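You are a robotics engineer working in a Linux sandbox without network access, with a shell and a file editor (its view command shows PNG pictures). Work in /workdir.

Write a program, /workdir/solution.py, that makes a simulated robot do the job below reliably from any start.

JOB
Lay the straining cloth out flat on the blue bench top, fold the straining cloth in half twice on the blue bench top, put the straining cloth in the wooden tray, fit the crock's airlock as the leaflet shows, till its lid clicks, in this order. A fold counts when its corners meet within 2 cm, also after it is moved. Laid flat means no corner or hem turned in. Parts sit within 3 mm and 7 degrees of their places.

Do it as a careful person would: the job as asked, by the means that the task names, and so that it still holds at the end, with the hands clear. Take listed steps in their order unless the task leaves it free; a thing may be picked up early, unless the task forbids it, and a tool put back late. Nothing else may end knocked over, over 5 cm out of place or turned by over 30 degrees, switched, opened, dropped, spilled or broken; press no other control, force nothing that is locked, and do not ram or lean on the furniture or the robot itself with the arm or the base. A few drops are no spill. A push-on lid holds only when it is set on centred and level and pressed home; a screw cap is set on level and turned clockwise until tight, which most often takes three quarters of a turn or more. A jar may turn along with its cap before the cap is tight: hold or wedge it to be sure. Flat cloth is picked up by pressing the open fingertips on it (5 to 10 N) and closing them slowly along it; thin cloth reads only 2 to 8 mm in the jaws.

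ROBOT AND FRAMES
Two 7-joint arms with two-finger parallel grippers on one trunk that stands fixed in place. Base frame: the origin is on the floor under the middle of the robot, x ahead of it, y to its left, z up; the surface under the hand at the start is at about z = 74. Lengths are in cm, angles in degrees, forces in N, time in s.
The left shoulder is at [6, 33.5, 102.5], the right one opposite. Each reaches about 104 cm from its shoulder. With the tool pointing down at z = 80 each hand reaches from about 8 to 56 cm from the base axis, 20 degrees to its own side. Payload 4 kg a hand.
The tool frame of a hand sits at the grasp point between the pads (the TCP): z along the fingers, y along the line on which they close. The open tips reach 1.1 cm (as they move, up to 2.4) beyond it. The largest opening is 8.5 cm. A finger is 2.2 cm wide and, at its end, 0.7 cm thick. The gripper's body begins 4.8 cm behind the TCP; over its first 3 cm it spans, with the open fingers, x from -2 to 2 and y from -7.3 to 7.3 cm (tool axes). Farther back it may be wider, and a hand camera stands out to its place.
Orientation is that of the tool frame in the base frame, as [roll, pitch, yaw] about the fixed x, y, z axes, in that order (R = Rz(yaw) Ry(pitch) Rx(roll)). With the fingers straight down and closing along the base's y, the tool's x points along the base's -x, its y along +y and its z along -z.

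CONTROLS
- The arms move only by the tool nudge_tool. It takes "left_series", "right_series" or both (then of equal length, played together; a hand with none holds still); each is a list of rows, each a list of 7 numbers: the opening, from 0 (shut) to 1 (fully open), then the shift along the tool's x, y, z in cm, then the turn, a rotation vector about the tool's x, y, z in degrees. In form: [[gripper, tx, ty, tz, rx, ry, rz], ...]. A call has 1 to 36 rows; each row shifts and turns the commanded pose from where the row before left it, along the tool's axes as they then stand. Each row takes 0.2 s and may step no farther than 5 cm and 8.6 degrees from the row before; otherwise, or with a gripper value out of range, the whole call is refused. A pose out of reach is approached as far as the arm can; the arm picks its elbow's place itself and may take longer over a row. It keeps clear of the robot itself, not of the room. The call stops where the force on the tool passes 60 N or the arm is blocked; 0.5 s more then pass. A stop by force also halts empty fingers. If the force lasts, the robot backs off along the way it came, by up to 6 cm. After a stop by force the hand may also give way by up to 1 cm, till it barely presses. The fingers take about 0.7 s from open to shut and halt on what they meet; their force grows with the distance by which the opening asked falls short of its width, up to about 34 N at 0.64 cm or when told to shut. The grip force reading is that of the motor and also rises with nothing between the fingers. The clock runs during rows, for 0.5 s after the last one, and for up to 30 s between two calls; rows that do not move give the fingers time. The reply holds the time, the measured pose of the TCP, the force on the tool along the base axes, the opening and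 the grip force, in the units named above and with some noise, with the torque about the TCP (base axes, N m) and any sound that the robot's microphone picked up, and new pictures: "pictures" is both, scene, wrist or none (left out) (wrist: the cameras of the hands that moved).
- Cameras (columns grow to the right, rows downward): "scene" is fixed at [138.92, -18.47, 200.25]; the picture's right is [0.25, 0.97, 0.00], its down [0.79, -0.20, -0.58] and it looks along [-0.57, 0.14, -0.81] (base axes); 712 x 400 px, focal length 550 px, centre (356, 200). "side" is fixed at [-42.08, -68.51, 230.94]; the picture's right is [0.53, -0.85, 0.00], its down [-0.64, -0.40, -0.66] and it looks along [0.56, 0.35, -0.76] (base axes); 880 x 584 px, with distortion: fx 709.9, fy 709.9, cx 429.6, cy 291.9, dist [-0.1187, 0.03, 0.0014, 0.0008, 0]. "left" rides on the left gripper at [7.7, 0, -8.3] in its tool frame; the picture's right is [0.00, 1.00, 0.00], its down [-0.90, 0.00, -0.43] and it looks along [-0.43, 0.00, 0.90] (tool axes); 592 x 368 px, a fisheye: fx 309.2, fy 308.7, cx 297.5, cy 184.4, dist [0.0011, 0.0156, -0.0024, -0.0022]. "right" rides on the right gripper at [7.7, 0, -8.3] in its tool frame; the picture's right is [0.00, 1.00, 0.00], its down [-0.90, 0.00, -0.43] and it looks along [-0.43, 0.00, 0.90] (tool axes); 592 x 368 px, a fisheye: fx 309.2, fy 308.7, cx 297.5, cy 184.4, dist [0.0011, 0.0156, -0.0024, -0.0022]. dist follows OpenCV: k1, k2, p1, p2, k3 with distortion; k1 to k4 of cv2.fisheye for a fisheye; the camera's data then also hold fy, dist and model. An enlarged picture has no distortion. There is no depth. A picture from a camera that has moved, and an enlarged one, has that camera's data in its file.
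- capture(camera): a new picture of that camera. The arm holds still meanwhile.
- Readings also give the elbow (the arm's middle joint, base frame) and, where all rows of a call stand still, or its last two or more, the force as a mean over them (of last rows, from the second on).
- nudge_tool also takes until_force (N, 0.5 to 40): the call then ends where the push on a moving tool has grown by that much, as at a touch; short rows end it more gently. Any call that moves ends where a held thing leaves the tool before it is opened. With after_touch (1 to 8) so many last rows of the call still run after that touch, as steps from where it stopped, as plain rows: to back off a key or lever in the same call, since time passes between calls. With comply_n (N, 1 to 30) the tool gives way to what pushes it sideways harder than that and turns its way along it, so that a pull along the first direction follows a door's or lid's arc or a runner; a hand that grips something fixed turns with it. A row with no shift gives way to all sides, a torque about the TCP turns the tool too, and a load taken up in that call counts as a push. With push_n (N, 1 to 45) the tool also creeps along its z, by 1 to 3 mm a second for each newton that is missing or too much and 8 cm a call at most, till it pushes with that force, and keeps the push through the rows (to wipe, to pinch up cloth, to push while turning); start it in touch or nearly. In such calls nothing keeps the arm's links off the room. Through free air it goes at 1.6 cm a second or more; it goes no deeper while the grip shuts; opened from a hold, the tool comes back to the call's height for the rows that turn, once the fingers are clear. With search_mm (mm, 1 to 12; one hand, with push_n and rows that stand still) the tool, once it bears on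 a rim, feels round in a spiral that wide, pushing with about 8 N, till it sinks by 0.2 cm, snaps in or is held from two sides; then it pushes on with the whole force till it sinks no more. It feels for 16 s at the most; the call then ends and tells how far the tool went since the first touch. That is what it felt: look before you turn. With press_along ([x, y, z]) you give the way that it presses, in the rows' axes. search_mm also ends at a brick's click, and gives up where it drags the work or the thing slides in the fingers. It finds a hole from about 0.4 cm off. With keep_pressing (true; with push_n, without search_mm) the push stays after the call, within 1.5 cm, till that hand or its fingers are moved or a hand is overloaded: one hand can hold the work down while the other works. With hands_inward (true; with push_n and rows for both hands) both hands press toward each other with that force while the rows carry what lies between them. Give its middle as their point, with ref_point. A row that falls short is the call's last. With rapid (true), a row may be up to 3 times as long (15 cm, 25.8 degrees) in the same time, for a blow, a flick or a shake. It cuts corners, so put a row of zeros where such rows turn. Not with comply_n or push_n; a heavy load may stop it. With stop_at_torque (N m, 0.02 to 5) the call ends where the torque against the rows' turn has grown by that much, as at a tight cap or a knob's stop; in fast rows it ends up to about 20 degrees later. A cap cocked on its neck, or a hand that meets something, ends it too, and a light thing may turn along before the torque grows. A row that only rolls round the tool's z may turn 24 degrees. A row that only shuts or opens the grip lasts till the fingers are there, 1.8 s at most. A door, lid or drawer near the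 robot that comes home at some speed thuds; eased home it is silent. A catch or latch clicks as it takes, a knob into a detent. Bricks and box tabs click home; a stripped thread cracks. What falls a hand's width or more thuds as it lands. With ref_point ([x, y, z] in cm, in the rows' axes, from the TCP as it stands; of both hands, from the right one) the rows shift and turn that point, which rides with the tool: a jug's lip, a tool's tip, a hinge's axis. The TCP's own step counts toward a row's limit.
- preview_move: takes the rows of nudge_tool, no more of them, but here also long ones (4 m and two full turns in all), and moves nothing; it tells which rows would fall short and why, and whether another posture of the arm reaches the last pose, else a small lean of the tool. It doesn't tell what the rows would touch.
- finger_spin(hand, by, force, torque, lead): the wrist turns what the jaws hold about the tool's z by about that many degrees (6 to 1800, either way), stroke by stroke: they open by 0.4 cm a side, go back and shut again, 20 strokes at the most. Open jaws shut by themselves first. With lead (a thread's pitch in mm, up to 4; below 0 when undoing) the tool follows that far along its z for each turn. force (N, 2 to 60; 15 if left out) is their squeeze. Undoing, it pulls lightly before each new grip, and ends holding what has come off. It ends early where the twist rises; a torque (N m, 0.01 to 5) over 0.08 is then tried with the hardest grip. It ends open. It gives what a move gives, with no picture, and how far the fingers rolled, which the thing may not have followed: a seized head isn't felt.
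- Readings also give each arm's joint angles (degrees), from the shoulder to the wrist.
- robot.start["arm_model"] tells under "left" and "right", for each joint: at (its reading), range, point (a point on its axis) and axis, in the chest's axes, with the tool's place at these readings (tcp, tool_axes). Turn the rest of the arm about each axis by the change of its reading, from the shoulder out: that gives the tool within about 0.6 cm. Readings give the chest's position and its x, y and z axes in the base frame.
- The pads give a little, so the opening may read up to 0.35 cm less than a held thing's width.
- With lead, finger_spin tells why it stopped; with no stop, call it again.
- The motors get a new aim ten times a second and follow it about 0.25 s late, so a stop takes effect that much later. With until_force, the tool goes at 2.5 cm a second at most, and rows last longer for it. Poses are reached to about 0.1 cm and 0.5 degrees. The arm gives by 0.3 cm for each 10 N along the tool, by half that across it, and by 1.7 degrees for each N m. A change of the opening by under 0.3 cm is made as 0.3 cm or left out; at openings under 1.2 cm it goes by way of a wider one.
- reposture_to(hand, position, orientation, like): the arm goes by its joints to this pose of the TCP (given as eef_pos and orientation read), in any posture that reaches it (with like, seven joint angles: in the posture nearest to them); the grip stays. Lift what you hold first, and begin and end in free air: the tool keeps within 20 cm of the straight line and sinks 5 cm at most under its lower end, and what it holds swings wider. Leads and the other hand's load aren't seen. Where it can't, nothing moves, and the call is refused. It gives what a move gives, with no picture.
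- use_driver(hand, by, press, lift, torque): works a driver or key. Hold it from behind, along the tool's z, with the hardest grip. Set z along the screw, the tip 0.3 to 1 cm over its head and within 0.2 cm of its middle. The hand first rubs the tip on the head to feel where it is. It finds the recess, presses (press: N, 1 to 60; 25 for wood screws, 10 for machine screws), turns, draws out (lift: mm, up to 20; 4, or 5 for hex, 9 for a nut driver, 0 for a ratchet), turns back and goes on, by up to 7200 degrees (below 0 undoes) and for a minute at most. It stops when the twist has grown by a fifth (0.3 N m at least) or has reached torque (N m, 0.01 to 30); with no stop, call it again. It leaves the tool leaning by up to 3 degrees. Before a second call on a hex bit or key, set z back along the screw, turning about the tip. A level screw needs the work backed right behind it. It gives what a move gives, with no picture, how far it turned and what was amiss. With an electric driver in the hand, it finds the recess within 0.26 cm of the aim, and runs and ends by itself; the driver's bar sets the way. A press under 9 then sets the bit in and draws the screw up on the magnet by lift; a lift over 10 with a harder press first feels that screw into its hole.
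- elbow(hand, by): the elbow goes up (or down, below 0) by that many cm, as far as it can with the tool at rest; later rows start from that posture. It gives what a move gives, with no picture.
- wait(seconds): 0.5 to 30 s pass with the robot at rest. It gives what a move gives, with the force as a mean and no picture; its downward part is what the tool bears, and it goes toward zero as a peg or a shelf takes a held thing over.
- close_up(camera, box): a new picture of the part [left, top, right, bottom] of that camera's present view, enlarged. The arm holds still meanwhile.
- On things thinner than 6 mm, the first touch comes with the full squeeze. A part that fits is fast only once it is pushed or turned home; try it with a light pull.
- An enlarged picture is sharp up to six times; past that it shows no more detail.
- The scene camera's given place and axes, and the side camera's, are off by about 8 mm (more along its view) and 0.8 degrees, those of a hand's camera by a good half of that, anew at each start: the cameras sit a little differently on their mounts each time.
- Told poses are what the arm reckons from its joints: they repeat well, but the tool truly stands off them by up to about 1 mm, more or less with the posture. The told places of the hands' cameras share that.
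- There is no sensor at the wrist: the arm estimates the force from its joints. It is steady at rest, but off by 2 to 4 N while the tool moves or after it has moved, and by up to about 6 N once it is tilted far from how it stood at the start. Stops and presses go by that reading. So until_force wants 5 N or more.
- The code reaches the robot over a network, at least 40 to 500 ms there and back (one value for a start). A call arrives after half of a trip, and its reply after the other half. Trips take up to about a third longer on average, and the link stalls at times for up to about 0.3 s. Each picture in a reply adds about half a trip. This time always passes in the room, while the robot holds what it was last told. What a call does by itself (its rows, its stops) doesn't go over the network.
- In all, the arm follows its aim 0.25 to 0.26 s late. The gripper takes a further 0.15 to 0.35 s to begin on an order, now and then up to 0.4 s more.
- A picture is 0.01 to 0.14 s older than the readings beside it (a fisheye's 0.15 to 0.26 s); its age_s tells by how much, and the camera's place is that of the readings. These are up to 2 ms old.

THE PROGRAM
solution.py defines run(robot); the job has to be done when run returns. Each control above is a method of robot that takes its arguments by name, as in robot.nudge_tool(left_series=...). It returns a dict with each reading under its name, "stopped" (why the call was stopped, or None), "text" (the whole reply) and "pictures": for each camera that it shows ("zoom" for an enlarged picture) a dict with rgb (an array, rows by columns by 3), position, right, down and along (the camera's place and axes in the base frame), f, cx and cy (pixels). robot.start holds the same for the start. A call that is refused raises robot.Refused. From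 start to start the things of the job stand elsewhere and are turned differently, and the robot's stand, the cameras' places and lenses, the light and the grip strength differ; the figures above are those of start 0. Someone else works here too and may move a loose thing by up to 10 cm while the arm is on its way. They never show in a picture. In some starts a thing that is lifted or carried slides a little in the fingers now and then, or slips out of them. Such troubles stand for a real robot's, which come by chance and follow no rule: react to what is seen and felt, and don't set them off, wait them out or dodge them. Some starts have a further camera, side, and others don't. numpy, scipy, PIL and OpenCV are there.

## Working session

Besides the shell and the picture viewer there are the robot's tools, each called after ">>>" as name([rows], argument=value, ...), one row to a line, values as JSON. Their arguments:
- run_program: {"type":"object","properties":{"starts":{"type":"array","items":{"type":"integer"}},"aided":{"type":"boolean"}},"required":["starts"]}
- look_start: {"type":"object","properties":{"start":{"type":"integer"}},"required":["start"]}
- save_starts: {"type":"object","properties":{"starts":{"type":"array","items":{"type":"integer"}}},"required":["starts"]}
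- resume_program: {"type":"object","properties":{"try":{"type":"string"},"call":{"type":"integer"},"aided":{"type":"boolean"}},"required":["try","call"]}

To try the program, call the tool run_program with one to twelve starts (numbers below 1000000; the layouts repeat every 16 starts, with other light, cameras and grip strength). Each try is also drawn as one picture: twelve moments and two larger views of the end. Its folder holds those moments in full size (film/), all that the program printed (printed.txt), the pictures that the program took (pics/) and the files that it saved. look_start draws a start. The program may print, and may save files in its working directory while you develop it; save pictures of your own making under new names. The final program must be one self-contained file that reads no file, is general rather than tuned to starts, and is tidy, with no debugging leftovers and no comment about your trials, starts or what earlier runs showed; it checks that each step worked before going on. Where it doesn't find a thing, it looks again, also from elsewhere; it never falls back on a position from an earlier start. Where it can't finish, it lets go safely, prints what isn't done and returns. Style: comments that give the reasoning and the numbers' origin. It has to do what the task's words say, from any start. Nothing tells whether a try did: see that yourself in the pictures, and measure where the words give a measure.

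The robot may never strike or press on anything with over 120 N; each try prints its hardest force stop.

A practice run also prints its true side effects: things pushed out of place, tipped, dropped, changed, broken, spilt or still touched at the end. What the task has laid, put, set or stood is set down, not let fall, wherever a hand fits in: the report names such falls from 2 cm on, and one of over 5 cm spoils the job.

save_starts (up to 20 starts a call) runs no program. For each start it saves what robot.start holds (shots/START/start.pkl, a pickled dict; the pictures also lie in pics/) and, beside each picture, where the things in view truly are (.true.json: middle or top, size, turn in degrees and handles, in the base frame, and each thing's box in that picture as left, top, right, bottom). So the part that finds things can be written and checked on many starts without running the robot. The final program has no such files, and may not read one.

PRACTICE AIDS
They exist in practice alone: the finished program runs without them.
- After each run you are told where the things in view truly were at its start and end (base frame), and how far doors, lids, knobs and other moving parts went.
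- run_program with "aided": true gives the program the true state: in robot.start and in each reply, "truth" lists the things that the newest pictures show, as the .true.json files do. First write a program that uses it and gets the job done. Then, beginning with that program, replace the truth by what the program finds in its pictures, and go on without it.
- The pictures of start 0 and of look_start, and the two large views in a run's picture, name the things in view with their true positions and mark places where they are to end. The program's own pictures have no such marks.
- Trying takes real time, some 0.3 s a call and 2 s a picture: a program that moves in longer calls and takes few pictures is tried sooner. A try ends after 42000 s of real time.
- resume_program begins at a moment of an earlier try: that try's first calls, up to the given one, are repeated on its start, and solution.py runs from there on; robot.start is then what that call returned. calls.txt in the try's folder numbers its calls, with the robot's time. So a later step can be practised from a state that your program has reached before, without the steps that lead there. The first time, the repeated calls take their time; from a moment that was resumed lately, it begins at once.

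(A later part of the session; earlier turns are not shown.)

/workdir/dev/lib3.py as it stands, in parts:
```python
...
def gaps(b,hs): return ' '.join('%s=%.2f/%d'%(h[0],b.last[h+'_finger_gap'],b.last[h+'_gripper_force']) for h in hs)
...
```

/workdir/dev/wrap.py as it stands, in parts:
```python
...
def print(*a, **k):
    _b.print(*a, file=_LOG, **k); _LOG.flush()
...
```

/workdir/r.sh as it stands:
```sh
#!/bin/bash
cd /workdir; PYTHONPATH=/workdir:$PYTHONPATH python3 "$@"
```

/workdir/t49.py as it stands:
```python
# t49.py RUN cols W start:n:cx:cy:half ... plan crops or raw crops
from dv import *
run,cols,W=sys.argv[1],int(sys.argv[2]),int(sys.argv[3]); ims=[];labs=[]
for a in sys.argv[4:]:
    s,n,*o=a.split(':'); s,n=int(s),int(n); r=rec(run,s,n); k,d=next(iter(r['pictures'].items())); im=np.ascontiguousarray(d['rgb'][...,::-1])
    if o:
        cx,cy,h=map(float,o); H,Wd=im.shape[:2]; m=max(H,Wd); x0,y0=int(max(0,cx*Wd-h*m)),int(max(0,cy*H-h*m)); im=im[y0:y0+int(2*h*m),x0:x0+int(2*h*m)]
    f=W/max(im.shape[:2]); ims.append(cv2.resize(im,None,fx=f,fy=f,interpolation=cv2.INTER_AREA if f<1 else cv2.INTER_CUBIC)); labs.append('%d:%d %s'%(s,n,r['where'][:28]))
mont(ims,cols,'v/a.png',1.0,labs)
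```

View /workdir/v/a.png

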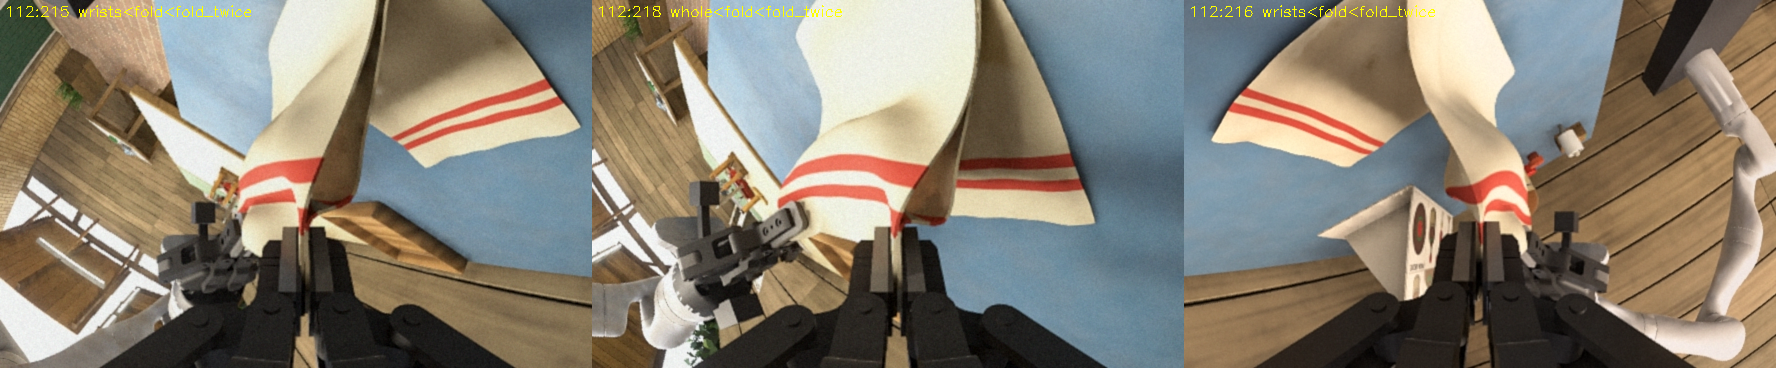

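```bash
cd /workdir; ./r.sh t49.py 031 3 560 112:220:0.5:0.55:0.22 112:222:0.5:0.55:0.22 112:224:0.5:0.55:0.22; cat > t50.py <<'EOF'
import re,glob,numpy as np,itertools,sys
np.set_printoptions(precision=1,suppress=True,linewidth=200)
for f in sorted(sum([glob.glob('runs/%s_*/log.txt'%r) for r in sys.argv[1:]],[])):
    L=open(f).read().split('\n')
    for i,l in enumerate(L):
        if l.startswith('MISSES') and len(l.split(']')[0].split('[')[1].split())==2:
            S=[k for k in range(i) if L[k].startswith('SEEN')]
            def get(k):
                g=re.search(r'size \[(.*?)\] gaps.*sides \[(.*?)\].*corners (.*\]\])',L[k]); t=re.search(r'TRUE (\[\[.*?\]\])',L[k+1])
                return np.array(g.group(1).split(),float),np.array(g.group(2).split(),float),np.array(eval(g.group(3))),t and np.array(eval(t.group(1)))
            z,sd,C,T=get(S[-1]); z0,sd0,C0,T0=get(S[-2]); z1,sd1,C1,T1=get(S[-3])
            far=np.array(re.search(r'\[(.*?)\]',[x for x in L[:i] if x.startswith('FAR')][-1]).group(1).split(),float)
            edge=float(re.search(r'edge=np.float64\((.*?)\)',next(x for x in L if x.startswith('lane'))).group(1))
            near=C1[:2,0]+(C0[:1:-1,0]-C1[:1:-1,0])
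            s='%-13s D%.0f len%s over%s | after R%+.1f L%+.1f | pull %.1f | top-far L%+.1f R%+.1f | lower L %.1f'%(f[5:17],z0[0],sd1[[3,1]],edge-near,sd[1],sd[3],C0[3,0]-far[0],C[3,0]-far[0],C[2,0]-(far[0]+C0[2,0]-C0[3,0]),far[0]-C[0,0]-z[0])
            if T is not None:
                top=np.argsort(T0[:,0])[:2]; low=np.argsort(T0[:,0])[2:]
                s+=' | true top-low '+str(T[top].mean(0)[:2]-T[low].mean(0)[:2])
            print(s)
EOF
python3 t50.py 022 029 031
```

```text
022_start1/l  D34 len[0.1 0.1] over[1.7 3.1] | after R-0.1 L-0.3 | pull 2.8 | top-far L-0.2 R+1.6 | lower L -0.1 | true top-low [-0.1 -0.4]
022_start12/  D34 len[ 0.2 -0.2] over[1.8 2. ] | after R-0.5 L-0.6 | pull 2.4 | top-far L+0.2 R-0.1 | lower L -0.7 | true top-low [-0.2 -0.4]
022_start14/  D34 len[-0.3 -0.2] over[1.2 2.5] | after R-0.1 L-0.4 | pull 1.5 | top-far L-0.1 R+0.5 | lower L -0.3 | true top-low [ 0.1 -0.8]
022_start2/l  D34 len[-0.4 -0.1] over[1.1 3. ] | after R+0.1 L-0.6 | pull 2.5 | top-far L-0.3 R+1.2 | lower L -0.3 | true top-low [-0.3 -0.5]
022_start4/l  D34 len[-0.1  0.2] over[1.1 3. ] | after R-0.1 L-0.3 | pull 1.9 | top-far L-1.1 R+1.0 | lower L 0.7 | true top-low [-0.1  0.7]
022_start5/l  D39 len[0.1 0.7] over[1.5 2.9] | after R+0.2 L-0.3 | pull 1.9 | top-far L-0.6 R+1.1 | lower L 0.3 | true top-low [0.4 0.1]
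022_start51/  D34 len[-0.4  0. ] over[1.2 2.8] | after R-0.1 L-0.2 | pull 2.3 | top-far L-0.3 R+0.9 | lower L 0.1 | true top-low [-0.8  0.2]
022_start6/l  D34 len[0.  0.5] over[1.7 3. ] | after R-0.2 L-0.3 | pull 2.3 | top-far L-0.1 R+1.2 | lower L -0.2 | true top-low [ 0.6 -0.4]
022_start7/l  D34 len[ 0.1 -0.3] over[2.  2.5] | after R-0.3 L+0.0 | pull 1.7 | top-far L-0.4 R+0.6 | lower L 0.4 | true top-low [ 0.6 -0.2]
022_start8/l  D34 len[-0.3 -0.2] over[1.1 2.7] | after R-0.1 L-0.7 | pull 1.7 | top-far L-0.6 R+1.2 | lower L -0.1 | true top-low [ 0.6 -1.1]
022_start9/l  D34 len[-0.6  0.2] over[1.  3.2] | after R-0.4 L-0.1 | pull 2.5 | top-far L+0.3 R+0.4 | lower L -0.4 | true top-low [-0.6 -0.3]
029_start53/  D34 len[0.3 0.2] over[1.8 2.7] | after R+0.1 L-0.4 | pull 2.9 | top-far L+0.0 R+1.2 | lower L -0.4 | true top-low [ 0.2 -3.2]
029_start57/  D34 len[-0.2 -0.1] over[1.7 2.4] | after R+0.1 L-0.4 | pull 2.3 | top-far L-0.1 R+1.4 | lower L -0.2 | true top-low [0.2 0.5]
029_start58/  D39 len[0.  0.8] over[1.7 2.7] | after R-0.7 L-0.5 | pull 2.4 | top-far L+0.5 R+0.8 | lower L -1.1 | true top-low [0.5 0.9]
029_start59/  D39 len[0.3 0.5] over[1.9 2.2] | after R+0.1 L+0.1 | pull 1.9 | top-far L-0.1 R+0.7 | lower L 0.2 | true top-low [0.7 0.2]
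029_start60/  D39 len[0.2 0.2] over[1.8 2.1] | after R-0.1 L+0.4 | pull 1.6 | top-far L+0.9 R-0.2 | lower L -0.5 | true top-low [ 0.9 -2.5]
029_start62/  D39 len[0.3 0.4] over[1.9 2.2] | after R-0.2 L-0.5 | pull 2.1 | top-far L-0.2 R-0.3 | lower L -0.4 | true top-low [-0.3 -2.3]
029_start66/  D34 len[-0.   0.2] over[1.8 2.6] | after R+0.1 L-0.1 | pull 1.7 | top-far L-0.3 R-0.1 | lower L 0.2 | true top-low [0.3 0.4]
029_start67/  D34 len[-0.4  0.1] over[1.5 2.3] | after R-0.1 L-0.0 | pull 1.5 | top-far L-0.2 R+0.2 | lower L 0.2 | true top-low [0.4 0.4]
029_start71/  D39 len[0.7 0.5] over[2.  2.8] | after R+0.3 L-0.0 | pull 2.4 | top-far L-0.0 R+1.5 | lower L 0.0 | true top-low [0.1 0.7]
031_start112  D39 len[0.4 0.8] over[2.1 3. ] | after R+1.6 L-0.3 | pull 2.1 | top-far L+1.0 R+2.6 | lower L -1.3
031_start114  D34 len[0.2 0.1] over[2.  2.8] | after R+0.1 L-0.8 | pull 2.6 | top-far L-0.4 R+1.3 | lower L -0.3
031_start115  D34 len[0.3 0.2] over[2.  2.8] | after R+0.2 L-0.0 | pull 1.7 | top-far L+0.3 R+1.0 | lower L -0.3
031_start117  D34 len[0.1 0.6] over[2.2 2.9] | after R+0.0 L-0.3 | pull 2.4 | top-far L+0.3 R+0.6 | lower L -0.5
031_start119  D39 len[0.2 0.9] over[1.3 3.1] | after R+0.2 L-0.3 | pull 2.9 | top-far L-0.0 R+1.5 | lower L -0.3
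031_start121  D34 len[-0.1  0. ] over[2.  2.8] | after R-0.1 L-0.1 | pull 2.3 | top-far L+0.2 R+0.8 | lower L -0.3
031_start122  D34 len[-0.   0.6] over[2.  2.8] | after R+0.3 L-0.5 | pull 2.2 | top-far L+0.2 R+0.6 | lower L -0.7
031_start123  D34 len[-0.4  0.4] over[1.5 3.4] | after R-0.0 L-0.7 | pull 1.9 | top-far L-0.4 R+1.2 | lower L -0.3
031_start124  D34 len[-0.3  0. ] over[1.3 2.9] | after R-0.2 L-0.5 | pull 1.9 | top-far L-0.3 R+1.0 | lower L -0.2
031_start125  D34 len[-0.6  0.4] over[1.7 2.7] | after R-0.1 L-0.2 | pull 2.2 | top-far L+0.7 R-0.0 | lower L -1.0
031_start126  D39 len[0.4 0.8] over[1.9 2.7] | after R+0.7 L-0.2 | pull 1.9 | top-far L+0.3 R+1.4 | lower L -0.5
031_start127  D34 len[0.1 0. ] over[1.6 3. ] | after R-0.2 L-0.2 | pull 2.3 | top-far L+0.1 R+1.1 | lower L -0.3
```

View /workdir/v/a.png

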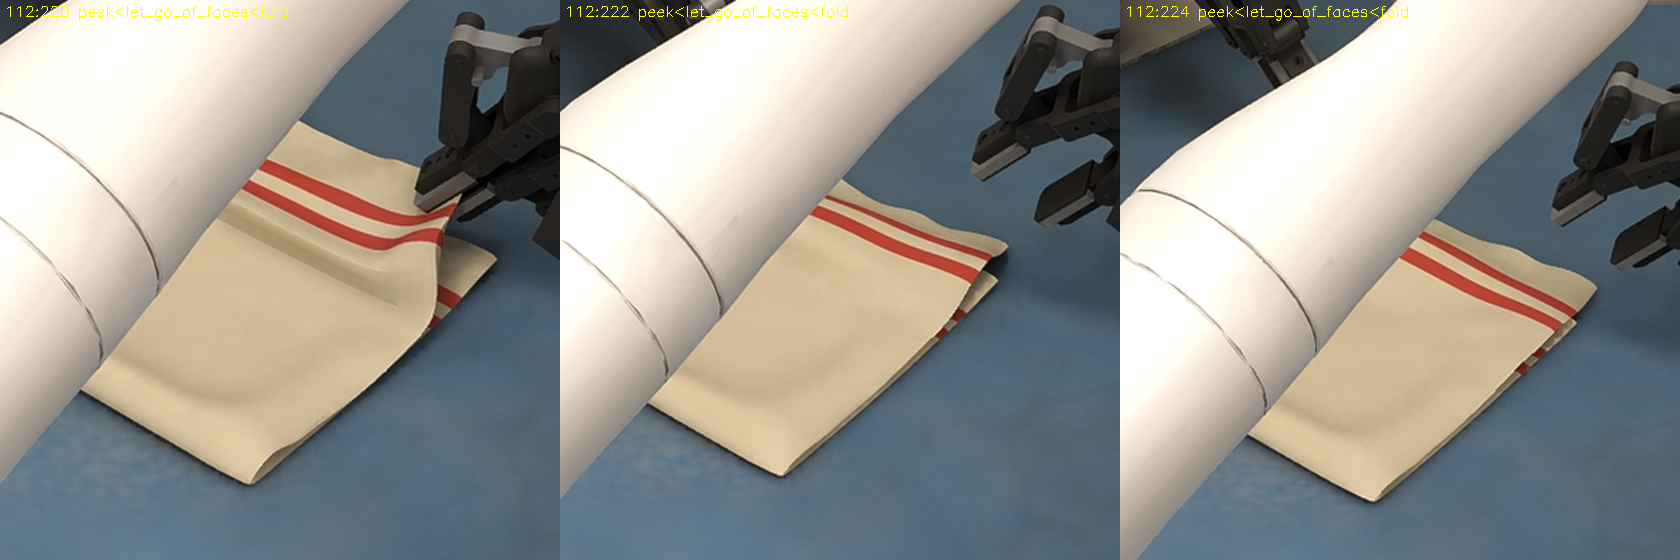

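```bash
cd /workdir; A=""; for s in 112 126 119 115 124 122 127 125 117 114 121 123; do n=$(grep "peek<let_go_of_faces<fold" runs/031_start$s/log.txt | awk '{print substr($1,2)}' | sed -n 3p); A="$A $s:$n"; done; echo $A; ./r.sh t49.py 031 4 450 $A
```

```text
112:220 126:212 119:201 115:152 124:186 122:159 127:177 125:191 117:182 114:181 121:185 123:221
```

View /workdir/v/a.png

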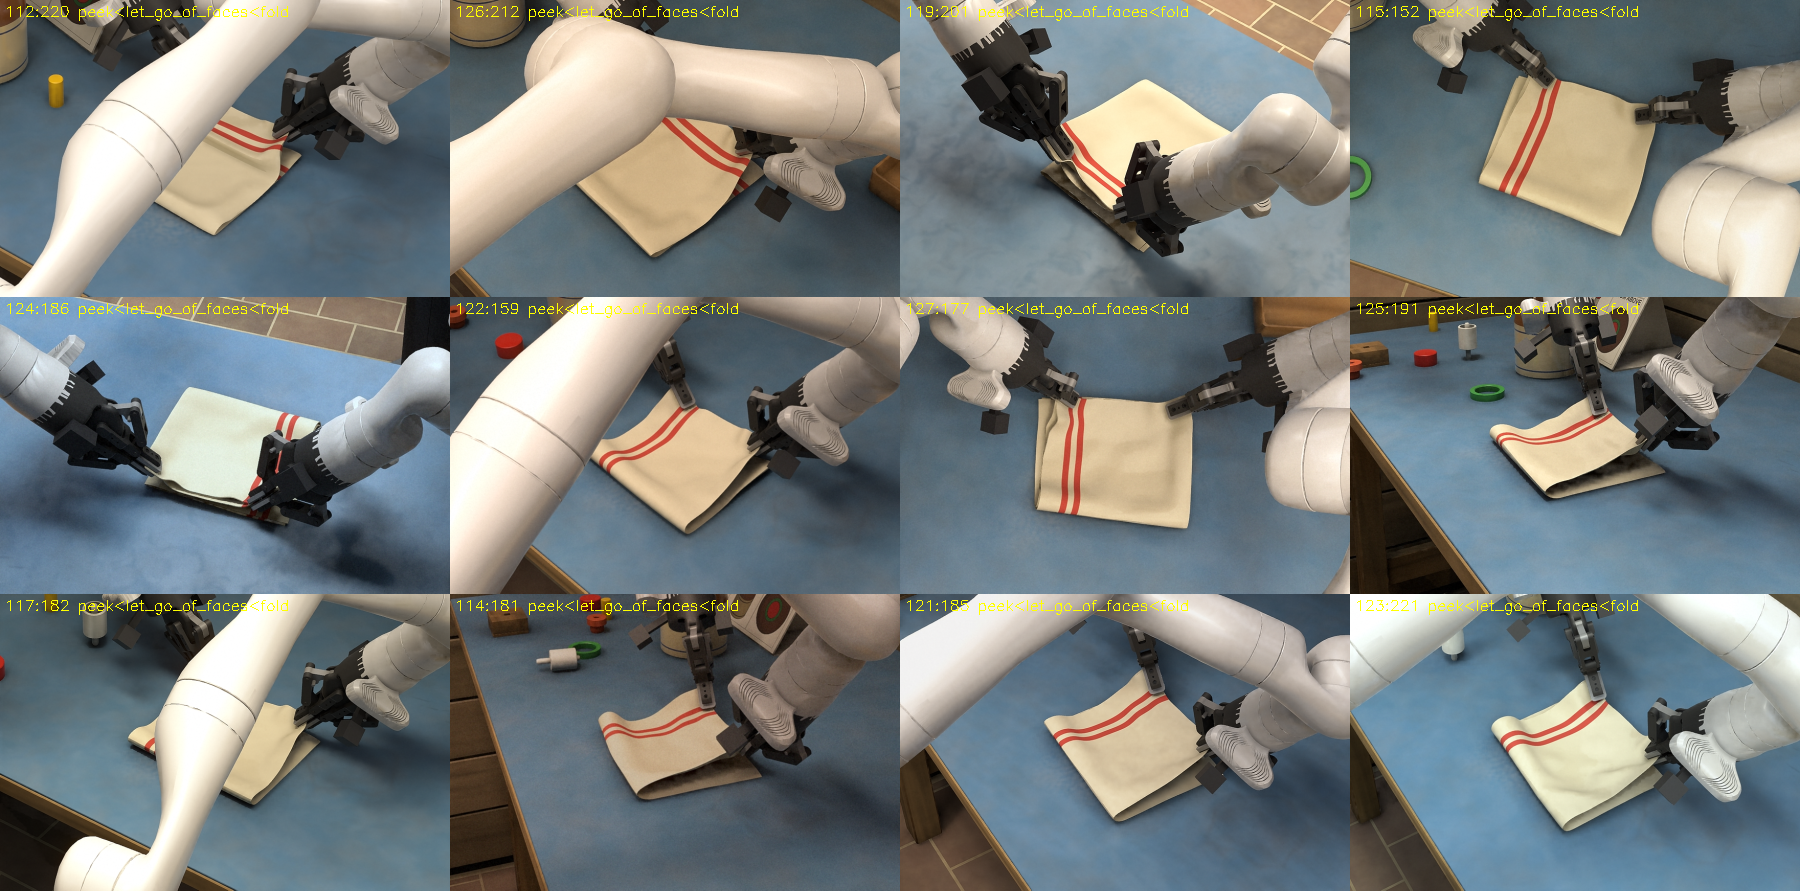

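```bash
cd /workdir; ls; wc -l src/*; cat mk.sh; cat dev/wrap.py
```

```text
__pycache__
chk.py
cm.py
dev
dv.py
e1.py
e2.py
e22.py
e22b.py
e3.py
e31.py
e32.py
e33.py
e4.py
e40.py
e41.py
e42.py
ed.py
ikfit.py
kin.py
lg.sh
log.txt
mk.sh
mock.py
mock2.py
mont.py
pics
r.sh
rr.sh
runs
shots
show.py
sl.py
solution.py
solution_022.py
solution_029.py
src
src_015
src_016
src_017
src_018
src_020
src_021
src_022
src_029
src_031
st.py
start0
sum7.py
t1.py
t10.py
t11.py
t12.py
t13.py
t14.py
t15.py
t16.py
t17.py
t18.py
t19.py
t2.py
t20.py
t21.py
t22.py
t23.py
t24.py
t25.py
t26.py
t27.py
t28.py
t29.py
t3.py
t30.py
t31.py
t32.py
t33.py
t34.py
t35.py
t36.py
t37.py
t38.py
t39.py
t4.py
t40.py
t41.py
t42.py
t43.py
t44.py
t45.py
t46.py
t47.py
t48.py
t49.py
t5.py
t50.py
t6.py
t7.py
t8.py
t9.py
v
   233 src/a_geom.py
   160 src/b_arms.py
   197 src/c_see.py
   144 src/d_find.py
    44 src/e_circle.py
   145 src/f_cloth_see.py
   151 src/g_site.py
   602 src/h_cloth.py
   369 src/i_airlock.py
    46 src/j_run.py
  2091 total
#!/bin/bash
# mk.sh dev [extra.py] | final
cd /workdir
if [ "$1" = final ]; then cat src/*.py | grep -v '#DEV$' > solution.py; else cat src/*.py dev/wrap.py $2 > solution.py; fi
python3 -m py_compile solution.py && wc -l solution.py; awk 'length>120{print FILENAME": "FNR}' src/*.py


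# ================================================================= development wrapper
import pickle, traceback, sys as _sys, time as _time, builtins as _b
np.set_printoptions(precision=2, suppress=True, linewidth=220)
_LOG = open('log.txt', 'w'); _REC = []; _P = None
def print(*a, **k):
    _b.print(*a, file=_LOG, **k); _LOG.flush()
def _where():
    f = _sys._getframe(2); names = []
    while f and f.f_code.co_name != 'run':
        if f.f_code.co_name not in ('play', 'go', 'go_warily', 'aim', 'call', '<lambda>', '_run'): names.append(f.f_code.co_name)
        f = f.f_back
    return '<'.join(names[:3])
class Proxy:
    def __init__(s, robot):
        s.r, s.start, s.Refused, s.n, s.T, s.t = robot, robot.start, robot.Refused, 0, {}, 0
        s.truth(robot.start); s.last = robot.start
    def truth(s, r):
        s.now = {t['name'] + ('_top' if 'top' in t else ''): t for t in r.pop('truth', [])}; s.T.update(s.now)
    def __getattr__(s, name):
        def call(**k):
            s.n += 1; w = _where()
            if name == 'close_up' and 'see_cloth' in w and s.last['time'] > CLOTH_CAP: raise TimeoutError('cloth cap')
            if s.last['time'] > CAP: raise TimeoutError('cap')
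            try: r = getattr(s.r, name)(**k)
            except s.r.Refused as e:
                print('  #%d %s %s REFUSED %s' % (s.n, name, w, str(e)[:300])); raise
            if r.get('pictures'):
                s.truth(r); _REC.append(dict(n=s.n, where=w, pictures=r['pictures'], truth=s.now, pose={h: (s.last[h + '_eef_pos'], s.last[h + '_orientation'], s.last[h + '_finger_gap']) for h in HANDS}))
                pickle.dump(_REC[-1], open('rec%03d.pkl' % s.n, 'wb')); _REC.pop()
                print('  #%d %s %s' % (s.n, name, w))
            elif 'left_eef_pos' in r:
                if 'truth' in r: s.truth(r); print('     NOW', _cloth())
                s.last = r; hs = [h for h in HANDS if h + '_series' in k or k.get('hand') == h]
                extra = [l[:230] for l in r['text'].split('\n') if l and not l.startswith(('left_', 'right_', 'time', 'chest', 'left joints', 'right joints', 'stops so far'))]
                print('  #%d t%.1f %s' % (s.n, r['time'], w), *['%s p%s F%s g%.2f/%d J%s' % (h[0], np.round(r[h + '_eef_pos'], 1).tolist(), np.round(r[h + '_contact_force']).astype(int).tolist(), r[h + '_finger_gap'], r[h + '_gripper_force'], np.round(r[h + '_joint angles']).astype(int).tolist()) for h in hs], *extra, sep=' | ')
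            return r
        return call
def _cloth():
    t = _P.now.get('straining cloth')
    return 'TRUE %s top %s open %s' % (t['own_corners'], t['top_z'], t['lies_open']) if t else 'no truth'
def peek(tag):
    if not PEEK: return
    cam = 'side' if 'side' in _P.start['pictures'] else 'scene'
    t = _P.T.get('straining cloth'); d = _P.start['pictures'][cam]; box = None
    if tag in ('down', 'half', 'free', 'hung', 'pinned', 'faced', 'pulled'):
        c = np.mean([_P.last[h + '_eef_pos'] for h in HANDS], 0) + ((5, 0, -4) if tag in ('faced', 'hung', 'pulled') else (-7, 0, -2))
        r = distance(*[_P.last[h + '_eef_pos'] for h in HANDS]) / 2 + 11
        q = (c - d['position']) @ np.c_[d['right'], d['down'], d['along']]; u = np.array([d['cx'], d['cy']]) + d['f'] * q[:2] / q[2]; w = d['f'] * r / q[2]
        size = np.array(d['rgb'].shape[1::-1]); lo = np.clip(u - w, 0, size - 40); box = np.r_[lo, np.clip(u + w, lo + 40, size)].astype(int).tolist()
    if box: _P.close_up(camera=cam, box=box)
    else: _P.capture(camera=cam)
    print('PEEK', tag, _cloth())
def wrists(tag):
    if not PEEK or _sys._getframe(2).f_code.co_name == 'face_pass': return
    for h in HANDS: _P.capture(camera=h)
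    print('WRIST', tag, _cloth())
def note(cloth, outline):
    print('SEEN', cloth and 'open %.2f' % cloth.open, outline and 'angle %.1f size %s gaps %s sides %s spill %.1f corners %s' % (outline.angle, outline.size, outline.gaps.round(1), (sides_of(outline) - np.tile(outline.size[::-1], 2)).round(1), outline.spill, outline.corners.round(1).tolist()), '\n    ', _cloth())
    if cloth is not None and _P.n:
        P = cloth.plan; im = P.rgb.copy(); px = lambda p: tuple(((p - P.origin) * P.density).astype(int)[::-1].tolist())
        for p in cloth.rim[::4]: cv2.circle(im, px(p), 1, (0, 0, 0), -1)
        for k in range(4 if outline else 0): cv2.line(im, px(outline.corners[k]), px(outline.corners[k - 1]), (0, 255, 0), 1)
        cv2.imwrite('c%03d.jpg' % _P.n, im[::-1, ::-1, ::-1])
FORCE = False
def force_restart(work):
    global FORCE
    if not FORCE: return
    FORCE = False; cloth = work.site.see_cloth_in_tray(); print('FORCED', _cloth())
    work.reshuffle(cloth); peek('out')
    raise Trouble('forced')
def note_round(guess, circle, free):
    near = sorted((t for t in _P.now.values() if 'foot_top_z' in t), key=lambda t: distance(np.r_[t['centre'][:2], t['foot_top_z'][1]], guess))[:1]
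    print('ROUND guess', np.array(guess), 'got', circle.centre, 'axis', circle.axis, '%.2f' % circle.support, free and ('free', free.centre, round(float(free.support), 2)), [(t['name'], t['centre'], t['foot_top_z'], t['tilt']) for t in near])
_run, _cloth_job = run, put_cloth_away
def put_cloth_away(site, to_do):
    try:
        if DO_CLOTH: _cloth_job(site, to_do)
    except Exception:
        print('CLOTH FAILED', traceback.format_exc())
    print('CLOTH END', _P.last['time'], to_do, _P.T.get('straining cloth'))
def run(robot):
    global _P
    _P = Proxy(robot)
    try: _run(_P)
    except Exception: print('CRASH', traceback.format_exc())
    print('END', _P.last['time'])
PEEK = DO_CLOTH = True

CLOTH_CAP, CAP = 1050, 1250
```

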